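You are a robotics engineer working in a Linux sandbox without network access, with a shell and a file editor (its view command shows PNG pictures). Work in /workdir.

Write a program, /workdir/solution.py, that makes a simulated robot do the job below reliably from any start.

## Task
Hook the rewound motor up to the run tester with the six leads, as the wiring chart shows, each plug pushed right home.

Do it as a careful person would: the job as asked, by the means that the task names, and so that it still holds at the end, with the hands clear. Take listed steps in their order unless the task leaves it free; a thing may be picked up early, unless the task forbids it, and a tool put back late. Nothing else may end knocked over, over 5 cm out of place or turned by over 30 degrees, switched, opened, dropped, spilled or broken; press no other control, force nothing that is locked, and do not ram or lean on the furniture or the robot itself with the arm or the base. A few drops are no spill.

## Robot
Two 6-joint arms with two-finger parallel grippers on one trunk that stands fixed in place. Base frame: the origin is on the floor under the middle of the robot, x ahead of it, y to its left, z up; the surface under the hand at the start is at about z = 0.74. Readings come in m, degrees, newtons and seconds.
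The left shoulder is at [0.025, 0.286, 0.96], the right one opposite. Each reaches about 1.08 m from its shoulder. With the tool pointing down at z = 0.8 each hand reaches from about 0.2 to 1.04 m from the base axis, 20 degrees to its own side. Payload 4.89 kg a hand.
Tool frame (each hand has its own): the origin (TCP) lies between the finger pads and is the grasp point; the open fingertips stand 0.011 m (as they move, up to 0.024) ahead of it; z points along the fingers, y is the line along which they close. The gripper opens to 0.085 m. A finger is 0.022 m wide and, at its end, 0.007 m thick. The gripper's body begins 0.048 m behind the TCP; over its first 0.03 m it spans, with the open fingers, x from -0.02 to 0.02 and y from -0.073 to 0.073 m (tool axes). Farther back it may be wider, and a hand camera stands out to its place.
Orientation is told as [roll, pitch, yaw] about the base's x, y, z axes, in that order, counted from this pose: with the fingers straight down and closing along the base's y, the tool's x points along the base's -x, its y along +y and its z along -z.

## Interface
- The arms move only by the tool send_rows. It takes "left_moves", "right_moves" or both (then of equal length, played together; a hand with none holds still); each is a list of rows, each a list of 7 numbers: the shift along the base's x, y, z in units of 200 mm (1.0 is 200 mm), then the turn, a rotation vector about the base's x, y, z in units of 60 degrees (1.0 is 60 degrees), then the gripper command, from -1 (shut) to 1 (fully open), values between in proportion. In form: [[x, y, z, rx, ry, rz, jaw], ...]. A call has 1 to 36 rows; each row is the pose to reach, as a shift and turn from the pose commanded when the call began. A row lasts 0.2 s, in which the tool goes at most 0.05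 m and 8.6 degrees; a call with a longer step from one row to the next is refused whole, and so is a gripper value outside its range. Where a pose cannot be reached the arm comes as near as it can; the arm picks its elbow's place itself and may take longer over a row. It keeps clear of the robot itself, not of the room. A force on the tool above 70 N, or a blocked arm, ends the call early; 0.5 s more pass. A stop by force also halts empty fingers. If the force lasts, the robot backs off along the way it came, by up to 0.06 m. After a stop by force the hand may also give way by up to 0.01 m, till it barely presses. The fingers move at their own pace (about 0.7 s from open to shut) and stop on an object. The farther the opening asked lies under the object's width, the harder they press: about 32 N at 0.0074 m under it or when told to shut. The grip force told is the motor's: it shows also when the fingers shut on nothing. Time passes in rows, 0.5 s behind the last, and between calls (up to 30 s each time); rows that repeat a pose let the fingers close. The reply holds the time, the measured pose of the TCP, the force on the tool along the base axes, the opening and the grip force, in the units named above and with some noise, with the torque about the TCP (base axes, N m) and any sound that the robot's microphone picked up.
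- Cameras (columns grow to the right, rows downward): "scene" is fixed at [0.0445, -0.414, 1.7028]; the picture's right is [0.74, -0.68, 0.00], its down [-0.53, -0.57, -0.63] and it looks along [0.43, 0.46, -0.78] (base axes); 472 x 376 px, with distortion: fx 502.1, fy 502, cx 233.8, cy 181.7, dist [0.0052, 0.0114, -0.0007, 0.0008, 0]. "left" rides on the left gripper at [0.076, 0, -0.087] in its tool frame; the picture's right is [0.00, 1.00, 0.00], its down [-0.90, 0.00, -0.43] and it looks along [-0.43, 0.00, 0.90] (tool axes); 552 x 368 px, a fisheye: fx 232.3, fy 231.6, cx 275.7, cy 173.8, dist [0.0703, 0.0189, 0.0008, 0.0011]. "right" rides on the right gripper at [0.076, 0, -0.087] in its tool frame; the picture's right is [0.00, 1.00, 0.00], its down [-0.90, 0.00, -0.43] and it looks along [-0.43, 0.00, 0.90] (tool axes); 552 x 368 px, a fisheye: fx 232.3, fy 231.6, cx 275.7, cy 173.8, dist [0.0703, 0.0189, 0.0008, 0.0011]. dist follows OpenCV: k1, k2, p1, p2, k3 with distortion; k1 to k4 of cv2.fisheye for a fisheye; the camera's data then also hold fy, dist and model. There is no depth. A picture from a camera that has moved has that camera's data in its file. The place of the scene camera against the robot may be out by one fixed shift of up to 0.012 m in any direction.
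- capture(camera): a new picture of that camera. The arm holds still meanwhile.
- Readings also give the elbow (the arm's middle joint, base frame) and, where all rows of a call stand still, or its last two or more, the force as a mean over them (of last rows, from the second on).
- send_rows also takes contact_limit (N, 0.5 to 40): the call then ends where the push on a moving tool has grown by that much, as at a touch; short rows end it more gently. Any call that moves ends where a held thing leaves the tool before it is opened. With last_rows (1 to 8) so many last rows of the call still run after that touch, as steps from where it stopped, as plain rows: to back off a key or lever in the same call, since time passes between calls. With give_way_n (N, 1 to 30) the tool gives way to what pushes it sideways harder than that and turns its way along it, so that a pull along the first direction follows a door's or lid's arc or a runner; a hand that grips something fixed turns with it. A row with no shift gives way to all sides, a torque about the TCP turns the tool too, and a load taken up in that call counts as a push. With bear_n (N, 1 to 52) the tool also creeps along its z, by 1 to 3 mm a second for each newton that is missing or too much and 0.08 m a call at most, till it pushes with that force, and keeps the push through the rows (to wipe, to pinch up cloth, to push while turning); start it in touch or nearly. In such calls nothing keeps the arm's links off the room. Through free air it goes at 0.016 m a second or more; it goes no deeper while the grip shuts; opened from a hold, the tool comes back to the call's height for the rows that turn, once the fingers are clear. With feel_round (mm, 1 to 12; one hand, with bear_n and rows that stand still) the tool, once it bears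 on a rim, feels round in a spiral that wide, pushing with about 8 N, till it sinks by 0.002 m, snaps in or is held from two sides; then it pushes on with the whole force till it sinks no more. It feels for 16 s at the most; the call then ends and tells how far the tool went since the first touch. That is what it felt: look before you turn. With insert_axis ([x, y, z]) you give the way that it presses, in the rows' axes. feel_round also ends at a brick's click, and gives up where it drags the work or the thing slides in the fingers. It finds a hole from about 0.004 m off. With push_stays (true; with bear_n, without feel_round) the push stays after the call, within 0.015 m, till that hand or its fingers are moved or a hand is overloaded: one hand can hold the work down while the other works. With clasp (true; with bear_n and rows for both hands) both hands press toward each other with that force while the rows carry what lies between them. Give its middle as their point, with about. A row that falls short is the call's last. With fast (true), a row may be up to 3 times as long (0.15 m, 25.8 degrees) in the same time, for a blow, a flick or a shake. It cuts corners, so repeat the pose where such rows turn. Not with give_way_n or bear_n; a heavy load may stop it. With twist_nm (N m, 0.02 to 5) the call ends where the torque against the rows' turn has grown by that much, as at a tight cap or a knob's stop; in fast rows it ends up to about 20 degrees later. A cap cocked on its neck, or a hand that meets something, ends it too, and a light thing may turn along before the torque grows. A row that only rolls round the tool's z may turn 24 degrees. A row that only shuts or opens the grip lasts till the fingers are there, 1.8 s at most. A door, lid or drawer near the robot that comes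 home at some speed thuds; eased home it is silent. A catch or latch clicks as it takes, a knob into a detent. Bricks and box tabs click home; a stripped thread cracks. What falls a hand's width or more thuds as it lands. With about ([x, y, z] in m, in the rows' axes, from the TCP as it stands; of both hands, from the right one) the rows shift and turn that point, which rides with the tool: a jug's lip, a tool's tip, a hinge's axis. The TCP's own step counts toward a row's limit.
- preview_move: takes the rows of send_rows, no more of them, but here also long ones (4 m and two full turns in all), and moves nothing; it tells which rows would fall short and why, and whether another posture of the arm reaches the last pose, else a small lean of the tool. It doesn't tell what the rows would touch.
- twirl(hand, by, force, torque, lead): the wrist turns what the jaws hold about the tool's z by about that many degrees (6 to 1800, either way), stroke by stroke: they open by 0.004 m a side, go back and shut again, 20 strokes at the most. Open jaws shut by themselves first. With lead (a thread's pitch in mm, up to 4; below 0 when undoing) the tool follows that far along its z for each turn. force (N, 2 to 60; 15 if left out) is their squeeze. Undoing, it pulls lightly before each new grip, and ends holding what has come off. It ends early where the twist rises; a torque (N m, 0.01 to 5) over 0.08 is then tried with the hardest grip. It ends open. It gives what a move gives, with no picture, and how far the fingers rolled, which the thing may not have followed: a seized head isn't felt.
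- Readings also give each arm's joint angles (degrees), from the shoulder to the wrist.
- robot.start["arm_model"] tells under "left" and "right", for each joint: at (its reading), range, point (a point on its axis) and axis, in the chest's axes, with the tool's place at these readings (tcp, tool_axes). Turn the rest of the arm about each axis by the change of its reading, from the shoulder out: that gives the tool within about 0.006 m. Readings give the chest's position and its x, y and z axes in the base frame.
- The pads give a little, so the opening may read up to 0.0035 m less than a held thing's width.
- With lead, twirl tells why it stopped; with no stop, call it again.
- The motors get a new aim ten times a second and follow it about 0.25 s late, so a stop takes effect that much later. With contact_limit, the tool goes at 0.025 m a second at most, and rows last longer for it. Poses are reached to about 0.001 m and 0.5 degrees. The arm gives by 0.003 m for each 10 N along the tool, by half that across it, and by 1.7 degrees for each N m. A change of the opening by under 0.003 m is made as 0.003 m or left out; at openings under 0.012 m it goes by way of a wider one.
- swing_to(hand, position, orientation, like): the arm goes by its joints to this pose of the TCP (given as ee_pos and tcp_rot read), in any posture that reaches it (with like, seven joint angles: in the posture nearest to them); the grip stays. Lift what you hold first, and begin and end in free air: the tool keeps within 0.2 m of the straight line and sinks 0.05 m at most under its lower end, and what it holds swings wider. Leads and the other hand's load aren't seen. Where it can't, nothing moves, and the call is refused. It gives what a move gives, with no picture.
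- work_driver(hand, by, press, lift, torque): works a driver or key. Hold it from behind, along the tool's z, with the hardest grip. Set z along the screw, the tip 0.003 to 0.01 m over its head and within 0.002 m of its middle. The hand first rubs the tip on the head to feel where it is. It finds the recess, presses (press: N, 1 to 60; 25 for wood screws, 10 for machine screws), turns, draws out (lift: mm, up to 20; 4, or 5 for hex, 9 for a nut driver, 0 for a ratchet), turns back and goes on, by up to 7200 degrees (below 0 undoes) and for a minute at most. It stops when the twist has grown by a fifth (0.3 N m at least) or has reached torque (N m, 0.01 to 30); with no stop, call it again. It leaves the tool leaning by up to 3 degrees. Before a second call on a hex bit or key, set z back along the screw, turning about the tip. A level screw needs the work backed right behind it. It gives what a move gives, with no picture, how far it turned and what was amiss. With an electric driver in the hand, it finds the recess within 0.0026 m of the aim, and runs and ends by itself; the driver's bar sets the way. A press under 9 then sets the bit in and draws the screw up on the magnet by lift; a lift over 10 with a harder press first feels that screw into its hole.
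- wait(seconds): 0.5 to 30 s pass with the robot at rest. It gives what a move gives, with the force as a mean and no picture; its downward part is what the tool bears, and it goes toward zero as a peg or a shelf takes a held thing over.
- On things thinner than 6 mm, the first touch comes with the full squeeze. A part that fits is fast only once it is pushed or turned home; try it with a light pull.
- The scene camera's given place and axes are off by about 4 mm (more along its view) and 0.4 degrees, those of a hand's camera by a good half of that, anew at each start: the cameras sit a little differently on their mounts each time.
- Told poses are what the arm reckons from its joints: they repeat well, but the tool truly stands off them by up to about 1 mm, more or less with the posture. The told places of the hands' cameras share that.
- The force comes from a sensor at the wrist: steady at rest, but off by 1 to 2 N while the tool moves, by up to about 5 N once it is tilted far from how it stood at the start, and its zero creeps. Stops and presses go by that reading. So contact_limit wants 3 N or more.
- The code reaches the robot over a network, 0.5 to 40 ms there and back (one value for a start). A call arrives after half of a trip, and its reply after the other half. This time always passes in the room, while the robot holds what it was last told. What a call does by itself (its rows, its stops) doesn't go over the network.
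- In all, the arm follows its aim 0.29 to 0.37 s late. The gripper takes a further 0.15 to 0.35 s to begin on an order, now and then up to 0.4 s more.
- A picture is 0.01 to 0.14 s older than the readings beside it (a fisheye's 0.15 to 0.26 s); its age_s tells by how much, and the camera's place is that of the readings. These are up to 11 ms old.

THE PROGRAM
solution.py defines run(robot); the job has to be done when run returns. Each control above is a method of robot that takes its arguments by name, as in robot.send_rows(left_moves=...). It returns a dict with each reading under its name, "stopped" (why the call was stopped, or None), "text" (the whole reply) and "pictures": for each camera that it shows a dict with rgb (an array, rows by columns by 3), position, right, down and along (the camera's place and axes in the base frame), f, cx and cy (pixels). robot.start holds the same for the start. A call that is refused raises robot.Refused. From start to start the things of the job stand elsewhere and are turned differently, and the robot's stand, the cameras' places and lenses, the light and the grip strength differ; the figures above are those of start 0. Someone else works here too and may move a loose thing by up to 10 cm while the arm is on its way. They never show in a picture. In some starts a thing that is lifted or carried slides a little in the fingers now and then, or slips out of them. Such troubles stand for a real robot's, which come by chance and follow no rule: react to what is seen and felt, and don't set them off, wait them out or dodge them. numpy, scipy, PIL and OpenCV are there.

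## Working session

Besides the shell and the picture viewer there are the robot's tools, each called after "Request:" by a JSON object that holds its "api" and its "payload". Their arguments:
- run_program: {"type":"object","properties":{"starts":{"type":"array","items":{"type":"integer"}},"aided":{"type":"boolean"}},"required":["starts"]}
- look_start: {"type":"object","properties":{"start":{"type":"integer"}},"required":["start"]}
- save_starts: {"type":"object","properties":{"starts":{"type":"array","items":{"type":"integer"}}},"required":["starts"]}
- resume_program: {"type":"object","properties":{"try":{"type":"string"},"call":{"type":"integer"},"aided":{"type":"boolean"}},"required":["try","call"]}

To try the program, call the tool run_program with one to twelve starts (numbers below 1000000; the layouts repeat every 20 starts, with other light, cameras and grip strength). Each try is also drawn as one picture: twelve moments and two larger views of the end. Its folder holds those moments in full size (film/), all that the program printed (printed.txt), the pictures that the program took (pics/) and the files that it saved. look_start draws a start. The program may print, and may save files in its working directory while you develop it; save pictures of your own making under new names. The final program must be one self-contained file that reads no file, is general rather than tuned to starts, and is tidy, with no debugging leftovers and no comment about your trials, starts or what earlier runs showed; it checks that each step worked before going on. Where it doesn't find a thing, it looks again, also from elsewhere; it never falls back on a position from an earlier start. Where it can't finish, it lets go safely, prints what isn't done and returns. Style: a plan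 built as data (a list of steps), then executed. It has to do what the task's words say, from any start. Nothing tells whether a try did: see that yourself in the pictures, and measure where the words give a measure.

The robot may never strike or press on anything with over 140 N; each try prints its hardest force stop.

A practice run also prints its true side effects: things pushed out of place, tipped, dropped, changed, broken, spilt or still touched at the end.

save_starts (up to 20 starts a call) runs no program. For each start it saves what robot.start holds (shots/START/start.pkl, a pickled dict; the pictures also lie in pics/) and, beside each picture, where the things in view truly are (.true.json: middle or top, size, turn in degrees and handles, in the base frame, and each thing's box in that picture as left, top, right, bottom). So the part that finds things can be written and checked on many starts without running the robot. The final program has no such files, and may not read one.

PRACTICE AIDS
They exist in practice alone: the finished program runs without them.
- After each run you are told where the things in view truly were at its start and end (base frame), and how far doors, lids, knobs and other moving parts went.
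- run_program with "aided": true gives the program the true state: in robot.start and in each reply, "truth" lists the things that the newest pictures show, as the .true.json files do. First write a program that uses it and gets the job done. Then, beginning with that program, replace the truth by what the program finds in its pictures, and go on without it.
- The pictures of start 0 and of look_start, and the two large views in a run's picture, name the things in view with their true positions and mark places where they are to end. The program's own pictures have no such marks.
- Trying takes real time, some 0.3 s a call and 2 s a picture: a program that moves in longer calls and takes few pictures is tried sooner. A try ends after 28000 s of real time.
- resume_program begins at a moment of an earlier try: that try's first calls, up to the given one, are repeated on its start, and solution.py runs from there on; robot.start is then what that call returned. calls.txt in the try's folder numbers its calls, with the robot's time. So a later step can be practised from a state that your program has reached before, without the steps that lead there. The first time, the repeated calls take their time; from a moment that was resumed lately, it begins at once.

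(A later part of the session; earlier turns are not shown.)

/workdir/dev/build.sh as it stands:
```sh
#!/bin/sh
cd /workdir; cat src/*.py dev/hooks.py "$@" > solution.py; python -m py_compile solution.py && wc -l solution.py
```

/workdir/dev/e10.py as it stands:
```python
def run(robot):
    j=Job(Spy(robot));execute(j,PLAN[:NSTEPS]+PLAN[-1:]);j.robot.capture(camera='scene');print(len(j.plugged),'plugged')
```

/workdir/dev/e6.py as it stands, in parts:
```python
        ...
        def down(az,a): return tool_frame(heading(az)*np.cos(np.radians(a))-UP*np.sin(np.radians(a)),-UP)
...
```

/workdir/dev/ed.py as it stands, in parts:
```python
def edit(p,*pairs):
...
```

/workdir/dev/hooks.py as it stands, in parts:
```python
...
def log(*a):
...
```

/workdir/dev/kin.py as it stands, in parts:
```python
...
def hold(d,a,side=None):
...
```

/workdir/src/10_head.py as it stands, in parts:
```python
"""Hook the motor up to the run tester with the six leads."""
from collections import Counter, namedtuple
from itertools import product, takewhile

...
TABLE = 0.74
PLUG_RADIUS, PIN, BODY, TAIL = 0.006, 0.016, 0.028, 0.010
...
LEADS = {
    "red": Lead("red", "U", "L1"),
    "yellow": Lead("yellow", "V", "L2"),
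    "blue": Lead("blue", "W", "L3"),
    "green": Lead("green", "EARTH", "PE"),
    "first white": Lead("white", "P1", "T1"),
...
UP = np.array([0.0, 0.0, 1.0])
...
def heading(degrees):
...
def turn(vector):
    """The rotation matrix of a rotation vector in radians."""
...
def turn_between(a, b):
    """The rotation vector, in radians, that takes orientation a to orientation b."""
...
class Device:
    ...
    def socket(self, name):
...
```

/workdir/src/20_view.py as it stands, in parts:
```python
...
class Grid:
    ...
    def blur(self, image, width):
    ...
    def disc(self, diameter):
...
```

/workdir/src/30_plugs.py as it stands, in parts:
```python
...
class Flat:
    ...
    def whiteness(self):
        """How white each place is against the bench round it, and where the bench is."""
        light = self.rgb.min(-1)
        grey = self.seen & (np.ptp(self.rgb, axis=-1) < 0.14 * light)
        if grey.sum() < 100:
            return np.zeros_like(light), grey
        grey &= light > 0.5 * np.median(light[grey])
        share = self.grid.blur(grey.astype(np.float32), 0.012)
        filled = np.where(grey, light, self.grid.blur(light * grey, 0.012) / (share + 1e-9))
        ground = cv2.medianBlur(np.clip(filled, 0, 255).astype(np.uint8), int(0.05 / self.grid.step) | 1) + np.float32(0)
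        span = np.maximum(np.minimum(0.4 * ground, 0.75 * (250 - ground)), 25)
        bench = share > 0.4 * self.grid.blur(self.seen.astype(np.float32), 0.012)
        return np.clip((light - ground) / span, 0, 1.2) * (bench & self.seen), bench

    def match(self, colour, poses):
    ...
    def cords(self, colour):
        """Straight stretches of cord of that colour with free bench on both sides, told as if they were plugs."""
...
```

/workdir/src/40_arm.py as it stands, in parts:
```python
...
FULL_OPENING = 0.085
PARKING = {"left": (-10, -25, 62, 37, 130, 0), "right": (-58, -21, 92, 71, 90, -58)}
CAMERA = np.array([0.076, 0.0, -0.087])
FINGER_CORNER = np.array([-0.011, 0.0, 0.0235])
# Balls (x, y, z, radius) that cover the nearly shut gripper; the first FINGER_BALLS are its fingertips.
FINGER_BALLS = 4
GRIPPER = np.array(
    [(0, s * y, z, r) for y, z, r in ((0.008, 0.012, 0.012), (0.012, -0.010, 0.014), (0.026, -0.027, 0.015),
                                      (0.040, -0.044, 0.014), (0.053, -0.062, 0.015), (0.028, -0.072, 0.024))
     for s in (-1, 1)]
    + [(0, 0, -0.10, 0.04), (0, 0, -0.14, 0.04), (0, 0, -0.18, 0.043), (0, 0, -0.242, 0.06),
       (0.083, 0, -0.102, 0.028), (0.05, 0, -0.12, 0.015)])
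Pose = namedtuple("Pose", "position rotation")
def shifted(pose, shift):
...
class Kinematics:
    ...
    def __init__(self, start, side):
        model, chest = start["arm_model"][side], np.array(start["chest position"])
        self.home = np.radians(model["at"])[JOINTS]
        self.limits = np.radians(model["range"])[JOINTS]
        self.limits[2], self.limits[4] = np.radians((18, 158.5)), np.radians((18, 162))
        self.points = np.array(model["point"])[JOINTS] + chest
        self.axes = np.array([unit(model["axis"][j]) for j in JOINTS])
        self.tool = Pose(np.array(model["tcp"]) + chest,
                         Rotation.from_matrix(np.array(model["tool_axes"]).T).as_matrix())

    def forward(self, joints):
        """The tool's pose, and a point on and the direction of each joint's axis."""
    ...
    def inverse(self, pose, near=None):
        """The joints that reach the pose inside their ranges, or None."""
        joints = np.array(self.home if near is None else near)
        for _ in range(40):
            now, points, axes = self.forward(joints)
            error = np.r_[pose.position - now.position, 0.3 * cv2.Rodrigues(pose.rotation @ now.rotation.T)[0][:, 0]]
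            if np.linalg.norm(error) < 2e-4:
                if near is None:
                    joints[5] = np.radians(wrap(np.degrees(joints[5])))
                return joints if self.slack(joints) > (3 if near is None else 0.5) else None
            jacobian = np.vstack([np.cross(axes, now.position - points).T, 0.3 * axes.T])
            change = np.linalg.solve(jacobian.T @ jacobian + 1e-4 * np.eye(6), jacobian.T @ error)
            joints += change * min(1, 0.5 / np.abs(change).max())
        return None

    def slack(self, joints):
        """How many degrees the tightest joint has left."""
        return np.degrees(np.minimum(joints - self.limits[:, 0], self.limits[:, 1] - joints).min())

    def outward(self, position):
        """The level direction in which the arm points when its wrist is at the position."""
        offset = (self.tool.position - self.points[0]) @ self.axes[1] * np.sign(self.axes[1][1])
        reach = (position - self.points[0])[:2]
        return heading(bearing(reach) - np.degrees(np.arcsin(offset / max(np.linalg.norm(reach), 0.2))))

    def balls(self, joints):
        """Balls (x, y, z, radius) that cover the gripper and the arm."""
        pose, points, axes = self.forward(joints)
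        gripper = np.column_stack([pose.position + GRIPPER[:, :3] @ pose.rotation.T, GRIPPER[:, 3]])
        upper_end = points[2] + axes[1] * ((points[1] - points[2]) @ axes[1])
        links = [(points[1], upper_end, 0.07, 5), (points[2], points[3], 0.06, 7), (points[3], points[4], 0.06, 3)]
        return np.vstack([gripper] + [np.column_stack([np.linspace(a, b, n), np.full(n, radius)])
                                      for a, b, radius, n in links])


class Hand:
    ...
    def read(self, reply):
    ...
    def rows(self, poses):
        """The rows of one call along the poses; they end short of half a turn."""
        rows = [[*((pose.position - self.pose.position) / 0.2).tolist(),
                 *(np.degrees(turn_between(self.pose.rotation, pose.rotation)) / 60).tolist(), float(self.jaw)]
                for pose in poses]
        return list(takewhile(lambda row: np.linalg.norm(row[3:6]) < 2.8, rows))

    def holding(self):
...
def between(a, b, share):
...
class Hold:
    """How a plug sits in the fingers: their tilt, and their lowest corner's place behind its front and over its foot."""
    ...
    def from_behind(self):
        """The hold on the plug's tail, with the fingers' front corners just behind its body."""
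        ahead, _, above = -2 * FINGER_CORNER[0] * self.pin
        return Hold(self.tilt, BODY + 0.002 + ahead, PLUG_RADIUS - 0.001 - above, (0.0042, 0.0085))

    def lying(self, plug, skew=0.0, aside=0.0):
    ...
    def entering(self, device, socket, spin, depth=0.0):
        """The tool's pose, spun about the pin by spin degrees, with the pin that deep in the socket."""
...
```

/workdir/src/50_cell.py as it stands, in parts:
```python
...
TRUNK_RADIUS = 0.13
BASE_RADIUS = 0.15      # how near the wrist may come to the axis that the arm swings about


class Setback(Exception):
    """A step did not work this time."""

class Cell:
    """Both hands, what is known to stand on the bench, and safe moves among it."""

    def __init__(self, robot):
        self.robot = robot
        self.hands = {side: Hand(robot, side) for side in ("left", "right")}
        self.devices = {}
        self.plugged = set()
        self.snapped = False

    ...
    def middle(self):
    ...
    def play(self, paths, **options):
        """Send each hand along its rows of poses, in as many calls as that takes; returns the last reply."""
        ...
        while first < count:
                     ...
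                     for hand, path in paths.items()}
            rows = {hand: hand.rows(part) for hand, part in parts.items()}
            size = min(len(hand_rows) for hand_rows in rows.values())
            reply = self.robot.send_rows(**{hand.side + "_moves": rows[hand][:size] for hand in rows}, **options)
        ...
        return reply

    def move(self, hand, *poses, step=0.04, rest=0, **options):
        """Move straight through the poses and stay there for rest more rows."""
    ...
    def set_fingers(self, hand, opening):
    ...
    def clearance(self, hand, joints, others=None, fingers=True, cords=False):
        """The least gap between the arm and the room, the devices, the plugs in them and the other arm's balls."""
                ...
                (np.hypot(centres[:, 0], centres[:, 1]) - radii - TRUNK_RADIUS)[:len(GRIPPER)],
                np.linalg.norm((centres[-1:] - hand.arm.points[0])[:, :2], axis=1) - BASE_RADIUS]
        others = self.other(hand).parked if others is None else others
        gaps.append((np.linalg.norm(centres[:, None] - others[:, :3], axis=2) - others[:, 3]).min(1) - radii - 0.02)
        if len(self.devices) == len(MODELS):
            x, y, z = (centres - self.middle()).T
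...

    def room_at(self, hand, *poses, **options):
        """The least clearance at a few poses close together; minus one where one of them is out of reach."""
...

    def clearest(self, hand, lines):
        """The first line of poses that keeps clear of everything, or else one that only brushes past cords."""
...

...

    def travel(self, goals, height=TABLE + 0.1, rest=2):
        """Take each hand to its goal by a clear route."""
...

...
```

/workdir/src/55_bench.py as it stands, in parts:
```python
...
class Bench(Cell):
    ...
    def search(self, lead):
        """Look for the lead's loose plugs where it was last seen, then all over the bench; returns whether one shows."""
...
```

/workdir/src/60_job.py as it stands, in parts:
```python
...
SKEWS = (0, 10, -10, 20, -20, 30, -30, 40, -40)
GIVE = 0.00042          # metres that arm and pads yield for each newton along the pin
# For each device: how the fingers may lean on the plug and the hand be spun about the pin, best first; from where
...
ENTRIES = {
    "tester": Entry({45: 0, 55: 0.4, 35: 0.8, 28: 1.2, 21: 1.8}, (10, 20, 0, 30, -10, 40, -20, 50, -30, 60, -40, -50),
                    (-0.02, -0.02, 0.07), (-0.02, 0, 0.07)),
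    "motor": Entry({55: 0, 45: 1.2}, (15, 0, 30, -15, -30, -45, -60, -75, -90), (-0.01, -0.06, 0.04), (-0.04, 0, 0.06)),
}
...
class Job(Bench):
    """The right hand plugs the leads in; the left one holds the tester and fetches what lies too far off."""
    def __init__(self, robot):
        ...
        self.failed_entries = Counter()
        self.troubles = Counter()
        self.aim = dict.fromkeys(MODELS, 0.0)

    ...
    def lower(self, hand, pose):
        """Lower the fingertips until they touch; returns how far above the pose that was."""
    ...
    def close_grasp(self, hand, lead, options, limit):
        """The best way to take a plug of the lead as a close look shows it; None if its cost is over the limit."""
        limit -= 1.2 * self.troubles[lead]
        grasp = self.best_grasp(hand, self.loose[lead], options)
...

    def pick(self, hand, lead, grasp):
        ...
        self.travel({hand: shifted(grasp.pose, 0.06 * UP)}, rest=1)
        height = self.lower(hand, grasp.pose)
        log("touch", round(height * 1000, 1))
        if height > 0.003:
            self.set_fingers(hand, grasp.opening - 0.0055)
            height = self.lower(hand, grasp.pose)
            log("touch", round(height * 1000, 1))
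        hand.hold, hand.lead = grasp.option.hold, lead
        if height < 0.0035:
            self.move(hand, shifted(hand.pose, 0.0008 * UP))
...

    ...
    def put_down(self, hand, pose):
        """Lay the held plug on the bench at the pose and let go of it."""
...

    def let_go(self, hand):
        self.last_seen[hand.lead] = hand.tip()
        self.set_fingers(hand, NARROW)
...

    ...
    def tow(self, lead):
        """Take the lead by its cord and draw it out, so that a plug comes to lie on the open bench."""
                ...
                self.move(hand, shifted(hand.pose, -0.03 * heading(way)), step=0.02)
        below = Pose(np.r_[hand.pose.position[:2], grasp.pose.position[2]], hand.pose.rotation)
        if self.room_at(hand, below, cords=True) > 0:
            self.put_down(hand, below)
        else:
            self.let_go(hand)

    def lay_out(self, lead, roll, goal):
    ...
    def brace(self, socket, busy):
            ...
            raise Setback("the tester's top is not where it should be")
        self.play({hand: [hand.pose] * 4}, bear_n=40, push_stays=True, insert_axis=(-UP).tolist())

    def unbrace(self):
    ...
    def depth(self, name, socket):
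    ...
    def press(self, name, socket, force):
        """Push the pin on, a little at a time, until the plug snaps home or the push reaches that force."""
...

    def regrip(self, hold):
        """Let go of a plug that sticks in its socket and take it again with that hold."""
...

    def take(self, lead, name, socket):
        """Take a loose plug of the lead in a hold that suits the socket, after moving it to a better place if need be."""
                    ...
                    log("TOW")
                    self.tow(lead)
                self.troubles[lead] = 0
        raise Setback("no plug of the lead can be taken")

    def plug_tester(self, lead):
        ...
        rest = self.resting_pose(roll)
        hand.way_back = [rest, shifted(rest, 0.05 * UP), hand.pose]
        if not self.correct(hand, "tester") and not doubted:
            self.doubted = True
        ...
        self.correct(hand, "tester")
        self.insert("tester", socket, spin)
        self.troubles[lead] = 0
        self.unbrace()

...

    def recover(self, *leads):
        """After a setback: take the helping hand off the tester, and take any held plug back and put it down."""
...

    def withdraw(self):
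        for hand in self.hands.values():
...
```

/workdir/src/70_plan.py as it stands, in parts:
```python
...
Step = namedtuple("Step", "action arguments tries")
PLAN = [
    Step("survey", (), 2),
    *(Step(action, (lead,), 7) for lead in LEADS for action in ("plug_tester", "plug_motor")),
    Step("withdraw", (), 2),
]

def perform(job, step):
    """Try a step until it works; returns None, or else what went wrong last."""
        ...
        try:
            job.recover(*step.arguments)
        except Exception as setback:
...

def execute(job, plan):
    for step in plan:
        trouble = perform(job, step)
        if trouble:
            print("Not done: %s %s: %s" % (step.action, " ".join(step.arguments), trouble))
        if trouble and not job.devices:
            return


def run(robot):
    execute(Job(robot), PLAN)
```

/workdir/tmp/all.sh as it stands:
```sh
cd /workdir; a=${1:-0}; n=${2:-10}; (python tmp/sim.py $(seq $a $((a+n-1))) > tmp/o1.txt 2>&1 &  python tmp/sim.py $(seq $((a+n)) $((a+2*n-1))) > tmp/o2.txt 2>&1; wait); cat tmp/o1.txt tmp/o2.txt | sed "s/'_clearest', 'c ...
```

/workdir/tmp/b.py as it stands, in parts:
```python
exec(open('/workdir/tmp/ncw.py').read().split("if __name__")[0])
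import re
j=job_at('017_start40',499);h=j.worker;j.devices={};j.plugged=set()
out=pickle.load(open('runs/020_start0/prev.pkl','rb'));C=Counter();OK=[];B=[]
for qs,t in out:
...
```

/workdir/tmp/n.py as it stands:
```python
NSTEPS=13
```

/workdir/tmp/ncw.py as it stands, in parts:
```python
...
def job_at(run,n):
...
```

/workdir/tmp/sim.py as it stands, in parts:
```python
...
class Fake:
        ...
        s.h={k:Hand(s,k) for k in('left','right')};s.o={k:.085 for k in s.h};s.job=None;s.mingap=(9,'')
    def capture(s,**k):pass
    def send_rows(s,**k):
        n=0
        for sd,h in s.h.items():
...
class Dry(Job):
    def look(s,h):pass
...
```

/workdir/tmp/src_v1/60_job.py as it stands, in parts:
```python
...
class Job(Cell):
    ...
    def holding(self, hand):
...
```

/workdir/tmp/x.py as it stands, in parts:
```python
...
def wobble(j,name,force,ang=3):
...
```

View /workdir/tmp/m.png

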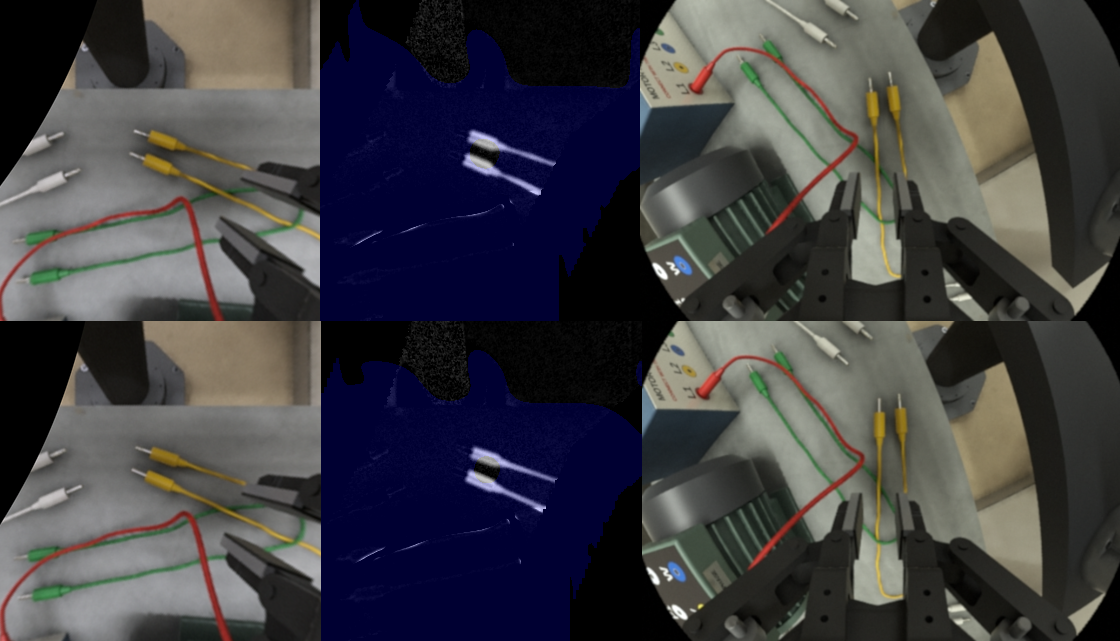

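```bash
cd /workdir; cp -r src tmp/src_017; python - <<'EOF'
import pickle
out=pickle.load(open('runs/020_start0/prev.pkl','rb'))
print([t for _,t in out if 'every' not in t][0][:700]);print([t for _,t in out if 'every' in t][0][:400])
exec(open('/workdir/dev/ed.py').read())
edit('src/30_plugs.py',
("""        bench = share > 0.4 * self.grid.blur(self.seen.astype(np.float32), 0.012)
""","""        bench = share > 0.4 * self.grid.blur(self.seen.astype(np.float32), 0.012)
        bench = cv2.morphologyEx(bench.astype(np.uint8), cv2.MORPH_CLOSE, self.grid.disc(0.05)) > 0
"""))
edit('src/40_arm.py',
("""        self.limits[2], self.limits[4] = np.radians((18, 158.5)), np.radians((18, 162))
""","""        self.limits[2], self.limits[4] = np.radians((18, 158.5)), np.radians((18, 162))
        self.limits[1, 0] = np.radians(-50)
        self.blocked = []
"""),
("""                return joints if self.slack(joints) > (3 if near is None else 0.5) else None
""","""                return joints if self.slack(joints) > (3 if near is None else min(0.5, self.slack(near) - 1)) else None
"""),
('''        """How many degrees the tightest joint has left."""
        return np.degrees(np.minimum(joints - self.limits[:, 0], self.limits[:, 1] - joints).min())
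''','''        """How many degrees are left to the nearest end of a range, or to a posture that has proved blocked."""
        margins = [np.abs(joints - blocked).max() - np.radians(2) for blocked in self.blocked]
        return np.degrees(min(*(joints - self.limits[:, 0]), *(self.limits[:, 1] - joints), *margins))
'''),
('''        """The rows of one call along the poses; they end short of half a turn."""
        rows = [[*((pose.position - self.pose.position) / 0.2).tolist(),
                 *(np.degrees(turn_between(self.pose.rotation, pose.rotation)) / 60).tolist(), float(self.jaw)]
                for pose in poses]
        return list(takewhile(lambda row: np.linalg.norm(row[3:6]) < 2.8, rows))
''','''        """The rows of one call along the poses."""
        rows, turned = [], np.zeros(3)
        for pose in poses:
            short = turn_between(self.pose.rotation, pose.rotation)
            long = short * (1 - 2 * np.pi / max(np.linalg.norm(short), 1e-9))
            turned = min(short, long, key=lambda way: np.linalg.norm(way - turned))
            rows.append([*((pose.position - self.pose.position) / 0.2).tolist(), *(np.degrees(turned) / 60).tolist(),
                         float(self.jaw)])
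        return rows
'''),
("""        return Hold(self.tilt, BODY + 0.002 + ahead, PLUG_RADIUS - 0.001 - above, (0.0042, 0.0085))
""","""        below_axis = 0.001 + max(45 - self.tilt, 0) / 12000
        return Hold(self.tilt, BODY + 0.002 + ahead, PLUG_RADIUS - below_axis - above, (0.003, 0.0085))
"""))
edit('src/50_cell.py',
("""            rows = {hand: hand.rows(part) for hand, part in parts.items()}
""","""            rows = {hand: list(takewhile(lambda row: np.linalg.norm(row[3:6]) < HALF_TURN, hand.rows(part)))
                    for hand, part in parts.items()}
"""),
("""BASE_RADIUS = 0.15      # how near the wrist may come to the axis that the arm swings about
""","""BASE_RADIUS = 0.15      # how near the wrist may come to the axis that the arm swings about
STAND = (0.18, 0.80)    # how far ahead and how high the plate under the arms reaches
HALF_TURN = 2.8         # the longest turn of one call, in the rows' units
"""),
("""                np.linalg.norm((centres[-1:] - hand.arm.points[0])[:, :2], axis=1) - BASE_RADIUS]
""","""                np.linalg.norm((centres[-1:] - hand.arm.points[0])[:, :2], axis=1) - BASE_RADIUS,
                np.linalg.norm(np.maximum(centres[:, ::2] - STAND, 0), axis=1) - radii,
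                ball_gaps(balls[:len(GRIPPER)], balls[len(GRIPPER):][:UPPER_ARM_BALLS]) - 0.025]
"""),
("""        gaps.append((np.linalg.norm(centres[:, None] - others[:, :3], axis=2) - others[:, 3]).min(1) - radii - 0.02)
""","""        gaps.append(ball_gaps(balls, others) - 0.02)
"""),
('''class Cell:
''','''def ball_gaps(balls, others):
    """The gap from each ball to the nearest of the others."""
    return (np.linalg.norm(balls[:, None, :3] - others[:, :3], axis=2) - others[:, 3]).min(1) - balls[:, 3]


class Cell:
'''))
edit('src/40_arm.py',("FINGER_BALLS = 4\n","FINGER_BALLS, UPPER_ARM_BALLS = 4, 5\n"),
("""        links = [(points[1], upper_end, 0.07, 5), (points[2], points[3], 0.06, 7), (points[3], points[4], 0.06, 3)]
""","""        links = [(points[1], upper_end, 0.07, UPPER_ARM_BALLS), (points[2], points[3], 0.06, 7),
                 (points[3], points[4], 0.06, 3)]
"""))
between('src/50_cell.py','    def clearest(self','    def travel(self','''    def room_along(self, hand, line):
        """The arm's joints along a line of poses, and by how much it clears everything there more than it has to."""
        other = self.other(hand)
        others, path = other.arm.balls(other.joints), [hand.joints]
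        for pose in line:
            path.append(hand.arm.inverse(pose, path[-1]))
            if path[-1] is None:
                return path, -np.inf
        gaps = np.array([self.clearance(hand, joints, others, cords=True) for joints in path])
        wanted = np.full(len(gaps), 0.015)
        wanted[:4] = np.minimum(wanted[:4], gaps[0] - 0.002)
        wanted[-4:] = np.minimum(wanted[-4:], gaps[-1] - 0.002)
        return path, min(gaps - wanted)

    def can_follow(self, hand, line, path):
        """Ask the robot whether its own body lets the hand follow the line, and note the posture where it doesn't."""
        text = self.robot.preview_move(**{hand.side + "_moves": hand.rows(line)})["text"]
        short = re.search(r"row (\\d+):", text)
        if short:
            log("PREVIEW", text[:200], np.degrees(path[int(short[1])]).round())
            hand.arm.blocked.append(path[int(short[1])])
        return not short

    def clearest(self, hand, lines):
        """The first line of poses that keeps clear of everything, or else one that only brushes past cords."""
        tight = []
        for line in lines:
            path, room = self.room_along(hand, line)
            if room >= 0 and self.can_follow(hand, line, path):
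                return line
            if -0.014 < room < 0:
                tight.append((room, line, path))
        for _, line, path in sorted(tight, key=lambda way: -way[0]):
            if self.can_follow(hand, line, path):
                return line
        raise Setback("there is no clear way for the %s hand" % hand.side)

    def routes(self, hand, goal, height):
        """Lines of poses to the goal: first straight ones that cross at that height or more, then swings of the joints."""
        start, first, last = hand.pose, hand.joints, hand.arm.inverse(goal)
        if last is None:
            return
        shares = np.linspace(0, 1, 13)
        rotations = [hand.arm.forward(first + (last - first) * share)[0].rotation for share in shares]
        rotations[0], rotations[-1] = start.rotation, goal.rotation
        for slant, (rise, bow) in product((0, 0.7), DETOURS):
            a, b = (p + max(height + rise - p[2], 0) * (UP - slant * hand.arm.outward(p))
                    for p in (start.position, goal.position))
            crossing = [Pose(a + (b - a) * share + np.sin(np.pi * share) * np.array([-bow, 0, rise / 2]), rotation)
                        for share, rotation in zip(shares, rotations)]
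            yield [between(start, crossing[0], 0.5), *crossing, between(crossing[-1], goal, 0.5), goal]
        for rise, swing in product((0.04, 0.12, 0.22), SWINGS):
            a, b = (hand.arm.raised(joints, max(height + rise - pose.position[2], 0))
                    for joints, pose in ((first, start), (last, goal)))
            crossing = [a + (b - a) * share + np.sin(np.pi * share) * np.radians(swing) for share in shares]
            yield [*(hand.arm.forward(joints)[0] for joints in ((first + a) / 2, *crossing, (b + last) / 2)), goal]

''')
edit('src/50_cell.py',("""HALF_TURN = 2.8         # the longest turn of one call, in the rows' units
""","""HALF_TURN = 2.8         # the longest turn of one call, in the rows' units
# Ways round an obstacle: (rise, bow towards the robot) of a straight crossing, and degrees for each joint of a swing.
DETOURS = ((0, 0), (0.04, 0), (0.02, 0.06), (0.08, 0), (0.08, 0.08), (0.13, 0), (0.13, 0.12), (0.2, 0), (0.2, 0.12),
           (0.28, 0.06), (0.1, -0.08))
SWINGS = ((0, 0, 0, 0, 0, 0), (0, -20, 30, 0, 0, 0), (0, -15, 0, 0, 0, 0), (0, 0, -25, 0, 0, 0),
          (20, -10, 10, 0, 0, 0), (-20, -10, 10, 0, 0, 0))
"""))
edit('src/40_arm.py',('''    def outward(self''','''    def raised(self, joints, rise):
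        """The joints with which the tool stands that much higher, leaning as it comes and the arm no more stretched."""
        joints = np.array(joints)
        for _ in range(4):
            pose, points, axes = self.forward(joints)
            lifts = np.cross(axes, pose.position - points)[1:3, 2]
            free = lifts * (1, joints[2] > np.radians(100))
            joints[1:3] += free / (free @ free + 0.01) * rise / 4
        return joints

    def outward(self'''))
edit('src/10_head.py',("from collections import","import re\nfrom collections import"))
EOF
cat dev/ed.py
```

```text
right hand would fall short: row 29, 30, 31, 32, 33, 34, 35, 36 (row 29: the arm would meet the robot's body; short by 0.014 m and 3.0 degrees; no clear posture reaches the last pose from here; it does with the tool turned by [14.0, 1.0, 6.0] degrees about the base axes)
every row is in reach
def edit(p,*pairs):
    p='/workdir/'+p;s=open(p).read()
    for a,b in pairs:
        assert s.count(a)==1,(p,a,s.count(a))
        s=s.replace(a,b)
    open(p,'w').write(s)
def between(p,a,b,new):
    p='/workdir/'+p;s=open(p).read();i=s.index(a);j=s.index(b,i) if b else len(s)
    open(p,'w').write(s[:i]+new+s[j:])
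```

```bash
cd /workdir; python - <<'EOF'
exec(open('/workdir/dev/ed.py').read())
edit('src/60_job.py',
("        self.troubles = Counter()\n","        self.troubles = 0\n"),
("limit -= 1.2 * self.troubles[lead]","limit -= 1.2 * self.troubles"),
("""                    self.tow(lead)
                self.troubles[lead] = 0
""","""                    self.tow(lead)
                self.troubles = 0
"""),
("""        self.insert("tester", socket, spin)
        self.troubles[lead] = 0
""","""        self.insert("tester", socket, spin)
"""),
("""        height = self.lower(hand, grasp.pose)
        log("touch", round(height * 1000, 1))
        if height > 0.003:
            self.set_fingers(hand, grasp.opening - 0.0055)
            height = self.lower(hand, grasp.pose)
            log("touch", round(height * 1000, 1))
""","""        height = self.lower(hand, grasp.pose)
        log("touch", round(height * 1000, 1))
        for opening, highest in ((grasp.opening - 0.0055, 0.02), (grasp.opening + 0.002, 0.007)):
            if 0.003 < height < highest:
                self.set_fingers(hand, opening)
                height = self.lower(hand, grasp.pose)
                log("touch", round(height * 1000, 1))
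"""),
("""        below = Pose(np.r_[hand.pose.position[:2], grasp.pose.position[2]], hand.pose.rotation)
        if self.room_at(hand, below, cords=True) > 0:
            self.put_down(hand, below)
        else:
            self.let_go(hand)
""","""        self.release(hand)
"""),
('''    def let_go(self, hand):
''','''    def release(self, hand):
        """Lay what the hand holds on the bench right below it; where there is no room for that, just let go."""
        position, rotation = hand.pose
        lowest = min((rotation @ (FINGER_CORNER * (side, 1, 1)))[2] for side in (1, -1))
        below = Pose(np.r_[position[:2], TABLE - min(lowest, (rotation @ hand.hold.tip)[2])], rotation)
        if hand.holding() and self.room_at(hand, hand.pose, below, cords=True) > 0:
            self.put_down(hand, below)
        else:
            self.let_go(hand)
            self.rise(hand)

    def take_back(self, hand):
        """Carry the held plug back the way it came and put it down."""
        rest, *way = hand.way_back
        self.move(hand, hand.pose, *way[:0:-1], step=0.03)
        self.move(hand, *self.clearest(hand, self.routes(hand, shifted(rest, 0.03 * UP), TABLE)), step=0.03)
        if hand.holding():
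            self.put_down(hand, rest)

    def let_go(self, hand):
'''),
("        hand.way_back = [rest, shifted(rest, 0.05 * UP), hand.pose]\n","        hand.way_back = [rest, hand.pose, hand.pose]\n"),
("bear_n=40, push_stays","bear_n=50, push_stays"),
)
between('src/60_job.py','    def regrip(self','    def take(self','''    def wobble(self, name, force):
        """Rock the hand in a cone about the pin's tip while it pushes with that force, which frees a wedged pin."""
        hand, device = self.worker, self.devices[name]
        upright, tip = hand.measured.rotation, hand.tip() + GIVE * force * device.inward
        leans = (np.radians(WOBBLE) * heading(phase)[:2] @ device.face_axes for phase in range(0, 720, 60))
        rotations = [*(turn(lean) @ upright for lean in leans), upright]
        self.play({hand: [Pose(tip - rotation @ hand.hold.tip, rotation) for rotation in rotations]})
        self.play({hand: [hand.measured]})
        log("   WOBBLE", force, ((hand.tip() - device.origin) @ device.inward * 1000).round(1))

    def sticks(self, name):
        """Whether the pin holds against a light pull, as it does only in a hole."""
        hand, inward = self.worker, self.devices[name].inward
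        self.play({hand: [shifted(hand.pose, -0.002 * inward)] * 2})
        pull = (hand.force - hand.idle) @ inward
        log("   pull", round(pull, 1))
        self.play({hand: [hand.measured]})
        return pull > 2

    def regrip(self, hold):
        """Let go of a plug that sticks in its socket and take it again with that hold."""
        hand, tip = self.worker, self.worker.tip()
        self.set_fingers(hand, 0.018)
        hand.pose = hand.measured
        self.move(hand, Pose(tip - hand.pose.rotation @ hold.tip, hand.pose.rotation), step=0.01, rest=1)
        hand.hold = hold
        self.set_fingers(hand, 0)

    def start_pin(self, name, socket, spin):
        """Feel for the hole and push the pin part of the way in; returns whether it is in the hole."""
        hand, device = self.worker, self.devices[name]
        across = device.face_axes[0]
        self.snapped = False
        self.move(hand, shifted(hand.hold.entering(device, socket, spin, -0.005), self.aim[name] * across),
                  step=0.012, rest=2)
        hand.idle = hand.force
        self.look(hand)
        reply = self.play({hand: [hand.pose] * 2}, bear_n=10, feel_round=5, insert_axis=device.inward.tolist())
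        if "sank" not in reply["text"] and self.depth(name, socket) < 0.007:
            return False
        offset = (hand.tip() - device.socket(socket)) @ across
        self.press(name, socket, 15)
        for _ in range(2):
            if not self.snapped and self.depth(name, socket) < STARTED:
                self.wobble(name, 14)
        if self.snapped or (0.007 < self.depth(name, socket) < PIN + 0.008 and self.sticks(name)):
            self.aim[name] += 0.5 * (np.clip(offset, -0.002, 0.002) - self.aim[name])
            return True
        return False

    def drive_home(self, name, socket):
        """Push a started plug home from behind its body; failing that, take it by its body again."""
        hand = self.worker
        body, tail = hand.hold, hand.hold.from_behind()
        for _ in range(3):
            self.regrip(tail)
            if hand.holding():
                break
            change = 0.004 if hand.opening > tail.widths[0] else -0.004
            tail = Hold(tail.tilt, tail.back + change, tail.lift, tail.widths)
        for force in (26, 36, 48):
            if not self.snapped and hand.holding():
                self.press(name, socket, force)
            if not self.snapped and hand.holding() and self.depth(name, socket) < PIN + 0.008:
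                self.wobble(name, 0.7 * force)
        if not self.snapped:
            self.regrip(body)

    def insert(self, name, socket, spin):
        """Push the held plug home and let go of it, or draw it back out."""
        hand, device = self.worker, self.devices[name]
        started = self.start_pin(name, socket, spin)
        if started and not self.snapped:
            self.drive_home(name, socket)
        if not self.snapped:
            self.look(hand)
            for _ in range(3 * started):
                self.wobble(name, -12)
            self.move(hand, shifted(hand.pose, -0.025 * device.inward), step=0.006, rest=1)
            hand.pose = hand.measured
            raise Setback("the plug did not go home")
        self.plugged.add((name, socket))
        self.troubles = 0
        self.let_go(hand)
        hand.pose = hand.measured
        self.move(hand, shifted(hand.pose, ENTRIES[name].retreat), step=0.02, rest=1)
        hand.pose = hand.measured
        self.look(hand)

''')
between('src/60_job.py','    def recover(self','    def withdraw','''    def recover(self):
        """After a setback: take the helping hand off the tester, and take any held plug back and put it down."""
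        self.troubles = (self.troubles + 1) % 6
        self.unbrace()
        for hand in self.hands.values():
            if hand.holding():
                with suppress(Setback):
                    self.take_back(hand)
            if hand.hold:
                self.release(hand)

''')
edit('src/60_job.py',("""GIVE = 0.00042 ""","""STARTED = 0.0095        # the depth short of which a pin that won't go on is wedged
WOBBLE = 3              # degrees that the hand rocks to free it
GIVE = 0.00042 """))
edit('src/10_head.py',("from itertools","from contextlib import suppress\nfrom itertools"))
edit('src/70_plan.py',
("""PLAN = [
    Step("survey", (), 2),
    *(Step(action, (lead,), 7) for lead in LEADS for action in ("plug_tester", "plug_motor")),
    Step("withdraw", (), 2),
]""","""WIRING = [Step(action, (lead,), 6) for lead in LEADS for action in ("plug_tester", "plug_motor")]
PLAN = [
    Step("survey", (), 3),
    *WIRING,
    *WIRING,    # a second round takes up what the first one had to leave
    Step("withdraw", (), 3),
]"""),("job.recover(*step.arguments)","job.recover()"))
between('src/70_plan.py','def execute','def run','''def execute(job, plan):
    troubles = {}
    for step in plan:
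        troubles[step] = perform(job, step)
        if not job.devices:
            break
    for step, trouble in troubles.items():
        if trouble:
            print("Not done: %s: %s" % (" ".join((step.action, *step.arguments)), trouble))


''')
edit('tmp/sim.py',("    def capture(s,**k):pass\n","    def capture(s,**k):pass\n    def preview_move(s,**k):return {'text':'every row is in reach'}\n"))
EOF
echo "NSTEPS=25" > tmp/n.py; time N=2 sh tmp/all.sh 0 10
```

```text
0 [] 1 [w2] 2 [w2] 3 [w2] 4 [w2] 5 [] 6 [w2] 7 [w2] 8 [w2] 9 [green, w1, w2] 10 [w2] 11 [w2] 12 [w2] 13 [w1, w2] 14 [] 15 [w2] 16 [w2] 17 [red, w2] 18 [w2] 19 [w1, w2] 
real	2m16.516s
user	4m21.809s
sys	0m0.181s
```

```bash
cd /workdir; python - <<'EOF'
exec(open('/workdir/dev/ed.py').read())
edit('src/60_job.py',("*way[:0:-1], step","*way[::-1], step"),("[rest, hand.pose, hand.pose]","[rest, hand.pose]"))
EOF
cat > tmp/y.py <<'EOF'
exec(open('/workdir/tmp/ncw.py').read().split("if __name__")[0])
Job.can_follow=lambda *a:True
for run,n in (('017_start30',94),('017_start34',528),('017_start40',499)):
    j=job_at(run,n)
    for h in j.hands.values():
        t=time.time();R=[j.room_along(h,l)[1] for l in j.routes(h,h.parking,TABLE+.25)]
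        print(run,h.side,np.degrees(h.joints).round(),' '.join('%.0f'%(r*1000) if r>-9 else '-' for r in R),'%.1fs'%(time.time()-t))
OK,B=pickle.load(open('tmp/body.pkl','rb'));j.devices={};j.plugged=set();h=j.worker
c=np.array([min(j.clearance(h,q),h.arm.slack(q)/1000) for _,q,_ in B]);print('blocked rejected',(c<0.003).mean(),np.sort(c*1000).round()[-25:])
EOF
python tmp/y.py;  N=2 sh tmp/all.sh 20 12
```

```text
017_start30 left [ 23.  62.  28.  90.  90. -37.] - - - - - - - - - - - -30 -34 -27 -26 -26 -30 -30 -27 -27 - -28 2 2 0 - 2 2 2 2 -6 - 2 2 2 2 -13 - 2 2 0.4s
017_start30 right [  26.   40.  100.  181.  101. -155.] -66 -90 -82 -68 -68 -73 -73 -90 -90 -65 -61 -4 -5 -2 -7 -7 -2 -19 2 -27 -13 -6 -67 -67 -67 -72 -67 -67 -56 -56 -56 -56 -56 -56 -63 -63 -63 -63 -63 -63 0.5s
017_start34 left [ 63.  68.  22.  92.  89. 150.] - - - - - - - - - - - -23 -27 -53 -22 -80 -26 -126 -31 -132 - -17 2 2 2 - -1 2 2 2 -4 - 2 2 2 2 -11 - 2 2 0.6s
017_start34 right [-58. -21.  92.  71.  90. -58.] -13 -14 -24 -15 -31 -17 -45 -21 -49 -36 -10 -13 -14 -24 -15 -31 -17 -45 -21 -49 -35 -10 -13 -34 -11 -13 -30 -34 -13 -34 -11 -13 -30 -34 -13 -34 -11 -13 -30 -34 0.8s
017_start40 left [-10. -25.  62.  37. 130.  -0.] -19 -19 -31 -19 -31 -19 - -19 - - 2 -19 -19 -31 -19 -31 -19 - -19 - - 2 -19 -31 -27 -30 -31 -31 -19 -31 -27 -30 -31 -31 -19 -31 -27 -30 -31 -31 0.7s
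017_start40 right [ 40.  47. 139. 239. 134. 163.] 2 2 -3 2 -14 2 -29 2 -29 -3 2 1 - - - - - - - - - - 2 2 2 2 2 2 2 2 2 2 2 2 2 2 2 2 2 2 0.7s
blocked rejected 0.8064516129032258 [-9. -9. -8. -8. -8. -8. -7. -6. -6. -6. -4.  2.  2.  3.  3.  6.  7.  7.  7.  7. 10. 11. 11. 12. 13.]
20 [] 21 [w2] 22 [w2] 23 [w2] 24 [] 25 [w2] 26 [w2] 27 [w1] 28 [w2] 29 [w2] 30 [w2] 31 [w2] 32 [w2] 33 [w2] 34 [w2] 35 [] 36 [w2] 37 [w2] 38 [w2] 39 [w2] 40 [w2] 41 [] 42 [w2] 43 [w2] 
```

```bash
cd /workdir; cat > tmp/y.py <<'EOF'
exec(open('/workdir/tmp/ncw.py').read().split("if __name__")[0])
j=job_at('017_start34',528)
for h in j.hands.values():
  for d in (0,3,6,9):
    q=np.radians(np.array(PARKING[h.side])+(0,d,0,d,0,0));b=h.arm.balls(q);n=len(GRIPPER)
    print(h.side,d,h.arm.forward(q)[0].position,'cl %.3f'%j.clearance(h,q),'base %.3f'%(np.linalg.norm((b[-1,:2]-h.arm.points[0][:2]))-BASE_RADIUS),'upper %.3f'%(ball_gaps(b[:n],b[n:n+5]).min()-.025),'wall %.3f'%(0.675-(b[:,1]-j.middle()[1])-b[:,3]).min())
EOF
python tmp/y.py
```

```text
left 0 [0.2101 0.4686 1.4727] cl -0.005 base -0.005 upper 0.216 wall 0.181
left 3 [0.246  0.4749 1.4688] cl 0.013 base 0.013 upper 0.221 wall 0.174
left 6 [0.2816 0.4812 1.463 ] cl 0.036 base 0.036 upper 0.226 wall 0.168
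left 9 [0.3169 0.4874 1.4553] cl 0.062 base 0.062 upper 0.231 wall 0.162
right 0 [ 0.3422 -0.6188  1.2422] cl 0.090 base 0.106 upper 0.270 wall 0.822
right 3 [ 0.3566 -0.6418  1.2301] cl 0.090 base 0.130 upper 0.279 wall 0.840
right 6 [ 0.3706 -0.6643  1.2165] cl 0.090 base 0.153 upper 0.289 wall 0.858
right 9 [ 0.3843 -0.6861  1.2016] cl 0.090 base 0.176 upper 0.299 wall 0.877
```

```bash
cd /workdir; sed -i 's/"left": (-10, -25, 62, 37, 130, 0)/"left": (-10, -21, 62, 41, 130, 0)/' src/40_arm.py; N=2 sh tmp/all.sh 0 10; sh dev/build.sh dev/e10.py tmp/n.py
```

```text
0 [] 1 [w2] 2 [w2] 3 [w2] 4 [w2] 5 [] 6 [w2] 7 [w2] 8 [w2] 9 [green, w1, w2] 10 [w2] 11 [w2] 12 [w2] 13 [w1, w2] 14 [] 15 [w2] 16 [w2] 17 [red, w2] 18 [w2] 19 [w1, w2] 1719 solution.py
```

Request:
{"api": "run_program", "payload": {"starts": [21,23,25,26]}}

```text
start 21: the program ran to its end; ended at 963 s after 669 calls; force stops 0; side effects: none; picture: runs/023_start21/film.png
truly, at the start (base frame, m): red lead middle [0.537, -0.189, 0.742]; red plug middle [0.558, -0.043, 0.746], turned 174.0 degrees; red plug middle [0.597, -0.047, 0.746], turned -14.0 degrees; yellow lead middle [0.479, 0.18, 0.742]; yellow plug middle [0.515, 0.033, 0.746], turned 6.0 degrees; yellow plug middle [0.476, 0.029, 0.746], turned -173.0 degrees; blue lead middle [0.788, -0.326, 0.742]; blue plug middle [0.674, -0.426, 0.746], turned -57.0 degrees; blue plug middle [0.652, -0.393, 0.746], turned 125.0 degrees; green lead middle [0.598, 0.224, 0.742]; green plug middle [0.591, 0.073, 0.746], turned -11.0 degrees; green plug middle [0.551, 0.08, 0.746], turned 170.0 degrees; white lead middle [0.536, -0.231, 0.744]; white plug middle [0.46, -0.098, 0.746], turned -156.0 degrees; white plug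 middle [0.49, -0.092, 0.746], turned -156.0 degrees; white lead middle [0.764, 0.405, 0.742]
truly, at the end (base frame, m): red lead middle [0.618, 0.088, 0.812]; red plug middle [0.649, -0.054, 0.792], turned 91.0 degrees; red plug middle [0.683, 0.153, 0.902], turned -21.0 degrees; yellow lead middle [0.629, 0.05, 0.817]; yellow plug middle [0.652, -0.09, 0.792], turned 92.0 degrees; yellow plug middle [0.692, 0.112, 0.902], turned -18.0 degrees; blue lead middle [0.666, -0.015, 0.829]; blue plug middle [0.702, 0.071, 0.902], turned 10.0 degrees; blue plug middle [0.654, -0.126, 0.792], turned 92.0 degrees; green lead middle [0.675, 0.003, 0.865]; green plug middle [0.728, 0.163, 0.903], turned 24.0 degrees; green plug middle [0.655, -0.161, 0.792], turned 93.0 degrees; white lead middle [0.685, -0.046, 0.87]; white plug middle [0.657, -0.197, 0.792], turned 93.0 degrees; white plug middle [0.737, 0.122, 0.902], turned -123.0 degrees; white lead middle [0.658, -0.068, 0.859]
12 plugged

start 23: the program ran to its end; ended at 1014 s after 748 calls; force stops 0; side effects: none; picture: runs/023_start23/film.png
truly, at the start (base frame, m): red lead middle [0.516, -0.192, 0.744]; red plug middle [0.506, -0.07, 0.746], turned -149.0 degrees; red plug middle [0.54, -0.05, 0.746], turned -150.0 degrees; yellow lead middle [0.427, 0.245, 0.742]; yellow plug middle [0.454, 0.096, 0.746], turned 2.0 degrees; yellow plug middle [0.414, 0.095, 0.746], turned -177.0 degrees; blue lead middle [0.587, -0.378, 0.742]; blue plug middle [0.44, -0.412, 0.746], turned -84.0 degrees; blue plug middle [0.437, -0.373, 0.746], turned 86.0 degrees; green lead middle [0.574, 0.177, 0.742]; green plug middle [0.541, 0.029, 0.746], turned -20.0 degrees; green plug middle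 [0.504, 0.043, 0.746], turned 161.0 degrees; white lead middle [0.541, -0.283, 0.744]; white plug middle [0.434, -0.175, 0.746], turned -146.0 degrees; white plug middle [0.466, -0.154, 0.746], turned -96.0 degrees; white lead middle [0.664, 0.448, 0.742]
truly, at the end (base frame, m): red lead middle [0.597, 0.101, 0.822]; red plug middle [0.629, -0.04, 0.792], turned 84.0 degrees; red plug middle [0.659, 0.172, 0.903], turned 171.0 degrees; yellow lead middle [0.596, 0.044, 0.817]; yellow plug middle [0.626, -0.076, 0.792], turned 84.0 degrees; yellow plug middle [0.655, 0.13, 0.902], turned -7.0 degrees; blue lead middle [0.6, 0.022, 0.819]; blue plug middle [0.623, -0.112, 0.792], turned 85.0 degrees; blue plug middle [0.651, 0.088, 0.902], turned -27.0 degrees; green lead middle [0.628, -0.009, 0.866]; green plug middle [0.705, 0.167, 0.903], turned 6.0 degrees; green plug middle [0.62, -0.148, 0.792], turned 84.0 degrees; white lead middle [0.64, -0.058, 0.856]; white plug middle [0.701, 0.125, 0.902], turned -6.0 degrees; white plug middle [0.617, -0.184, 0.792], turned 85.0 degrees; white lead middle [0.626, -0.047, 0.844]
12 plugged

start 25: the program ran to its end; ended at 1082 s after 770 calls; force stops 0; side effects: none; picture: runs/023_start25/film.png
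truly, at the start (base frame, m): red lead middle [0.527, -0.291, 0.742]; red plug middle [0.51, -0.141, 0.746], turned 179.0 degrees; red plug middle [0.55, -0.142, 0.746], turned 0.0 degrees; yellow lead middle [0.33, 0.14, 0.74]; yellow plug middle [0.403, 0.008, 0.746], turned 22.0 degrees; yellow plug middle [0.365, -0.007, 0.746], turned 22.0 degrees; blue lead middle [0.65, -0.452, 0.742]; blue plug middle [0.499, -0.463, 0.746], turned -94.0 degrees; blue plug middle [0.502, -0.423, 0.746], turned 87.0 degrees; green lead middle [0.518, 0.148, 0.742]; green plug middle [0.507, -0.003, 0.746], turned -12.0 degrees; green plug middle [0.468, 0.005, 0.746], turned 169.0 degrees; white lead middle [0.395, -0.236, 0.742]; white plug middle [0.384, -0.085, 0.746], turned 176.0 degrees; white plug middle [0.424, -0.088, 0.746], turned -3.0 degrees; white lead middle [0.563, 0.371, 0.742]
truly, at the end (base frame, m): red lead middle [0.542, 0.065, 0.811]; red plug middle [0.586, -0.086, 0.792], turned 88.0 degrees; red plug middle [0.598, 0.127, 0.902], turned -35.0 degrees; yellow lead middle [0.516, 0.014, 0.809]; yellow plug middle [0.592, 0.086, 0.903], turned 141.0 degrees; yellow plug middle [0.585, -0.122, 0.792], turned 88.0 degrees; blue lead middle [0.535, -0.022, 0.812]; blue plug middle [0.584, -0.158, 0.792], turned -89.0 degrees; blue plug middle [0.586, 0.044, 0.902], turned -39.0 degrees; green lead middle [0.604, -0.037, 0.864]; green plug middle [0.644, 0.121, 0.903], turned 6.0 degrees; green plug middle [0.582, -0.194, 0.792], turned 88.0 degrees; white lead middle [0.594, -0.081, 0.87]; white plug middle [0.638, 0.079, 0.902], turned -24.0 degrees; white plug middle [0.582, -0.23, 0.792], turned 88.0 degrees; white lead middle [0.614, -0.117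, 0.866]
12 plugged

start 26: the program ran to its end; ended at 1092 s after 804 calls; force stops 0; side effects: none; picture: runs/023_start26/film.png
truly, at the start (base frame, m): red lead middle [0.503, -0.219, 0.742]; red plug middle [0.553, -0.078, 0.746], turned 152.0 degrees; red plug middle [0.59, -0.094, 0.746], turned -28.0 degrees; yellow lead middle [0.519, 0.238, 0.745]; yellow plug middle [0.517, 0.09, 0.746], turned -7.0 degrees; yellow plug middle [0.477, 0.094, 0.746], turned 174.0 degrees; blue lead middle [0.655, -0.372, 0.742]; blue plug middle [0.515, -0.429, 0.746], turned -76.0 degrees; blue plug middle [0.505, -0.39, 0.746], turned 105.0 degrees; green lead middle [0.433, 0.125, 0.742]; green plug middle [0.504, -0.008, 0.746], turned 20.0 degrees; green plug middle [0.466, -0.022, 0.746], turned -159.0 degrees; white lead middle [0.41, -0.269, 0.742]; white plug middle [0.427, -0.116, 0.746], turned 169.0 degrees; white plug middle [0.464, -0.132, 0.746], turned -17.0 degrees; white lead middle [0.664, 0.43, 0.742]
truly, at the end (base frame, m): red lead middle [0.572, 0.052, 0.817]; red plug middle [0.656, 0.123, 0.902], turned 146.0 degrees; red plug middle [0.634, -0.093, 0.792], turned 85.0 degrees; yellow lead middle [0.601, 0.033, 0.817]; yellow plug middle [0.632, -0.129, 0.792], turned 85.0 degrees; yellow plug middle [0.658, 0.081, 0.902], turned -27.0 degrees; blue lead middle [0.61, -0.025, 0.814]; blue plug middle [0.628, -0.165, 0.792], turned 86.0 degrees; blue plug middle [0.661, 0.039, 0.902], turned -128.0 degrees; green lead middle [0.636, -0.031, 0.855]; green plug middle [0.626, -0.201, 0.792], turned -93.0 degrees; green plug middle [0.702, 0.126, 0.902], turned -134.0 degrees; white lead middle [0.653, -0.074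, 0.867]; white plug middle [0.704, 0.084, 0.902], turned 21.0 degrees; white plug middle [0.624, -0.236, 0.792], turned 86.0 degrees; white lead middle [0.664, -0.113, 0.863]
12 plugged
```

```bash
cd /workdir; cat dev/sum.py; python dev/sum.py 023 'SETBACK|PREVIEW|TOW|BRING|WOBBLE' | cut -c1-170 | head -70; grep -h "pull " runs/023*/log.txt | awk '{print $NF}' | sort -n | tr '\n' ' '
```

```text
# compact summary of a run's log: sum.py run [extra pattern]; only steps with events are listed
import sys,re,glob
pat=re.compile('=====|SETBACK|^TOW|^BRING'+('|'+sys.argv[2] if len(sys.argv)>2 else ''))
for f in sorted(glob.glob(f'/workdir/runs/{sys.argv[1]}*/log.txt')):
    steps=[]
    for l in open(f):
        m=re.match(r'\[ *\d+s c(\d+) t=([\d.]+)\] +(.*)',l)
        if m and pat.search(m[3]):
            x=re.sub(r'np\.float\d+\(([^)]*)\)',r'\1',m[3]);x=re.sub(r'(\d\.\d{3})\d+',r'\1',x).replace('array','').replace('plug_','').replace("'",'').replace('first white','w1').replace('second white','w2')
            if '=====' in x:
                n=x[6:]
                if not steps or steps[-1][0]!=n:steps.append([n,m[1],[]])
            else:
                x=re.sub(r'SETBACK \(.*?\) ','',x).replace('there is no clear way for the','NCW').replace('the ','').replace('BRING OUT','B').strip()
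                if 'CRASH' in x:x=x[:60]+' ... '+x[-260:]
                e=steps[-1][2]
                if e and e[-1][1]==x:e[-1][2]+=1
                else:e.append([m[1],x,1])
    print('##',f.split('/')[3])
    for n,c,e in steps:
        if e and not(n=='tester w2' and [x[1] for x in e]==['B']) and 'other end' not in e[0][1]:print(' ',c,n+':',' | '.join(f"{a} {b}"+(f' x{k}' if k>1 else '') for a,b,k in e))
## 023_start21
  188 motor yellow: 229 WOBBLE 14 -141.9
  447 tester w1: 462 fingers did not get lead
## 023_start23
  40 tester red: 88 WOBBLE 14 11.6 | 99 WOBBLE 18.2 14.6
  106 motor red: 155 WOBBLE 14 -141.0
  167 tester yellow: 217 WOBBLE 18.2 15.0
  277 tester blue: 319 WOBBLE 14 9.9 | 330 WOBBLE 18.2 16.7
## 023_start25
  344 tester green: 355 fingers did not get lead | 356 B | 396 lead slipped out of fingers
  509 tester w1: 553 plug did not go home | 614 WOBBLE 18.2 18.0
## 023_start26
  168 tester yellow: 218 WOBBLE 18.2 13.4
  226 motor yellow: 275 WOBBLE 14 -141.9
  288 tester blue: 331 WOBBLE 14 9.3 | 333 WOBBLE 14 11.8 | 344 WOBBLE 18.2 15.6
  348 motor blue: 399 WOBBLE 18.2 -139.7
  460 motor green: 510 WOBBLE 14 -140.2
  582 motor w1: 625 WOBBLE 14 -138.2
  722 motor w2: 741 lead slipped out of fingers
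2.1 2.7 3.4 3.8 3.9 4.1 4.4 4.4 4.5 4.6 4.6 4.9 4.9 5.0 5.0 5.0 5.1 5.2 5.2 5.3 5.3 5.4 5.4 5.5 5.5 5.6 5.6 5.6 5.7 5.8 5.9 6.1 6.3 6.4 6.4 6.6 7.5 
```

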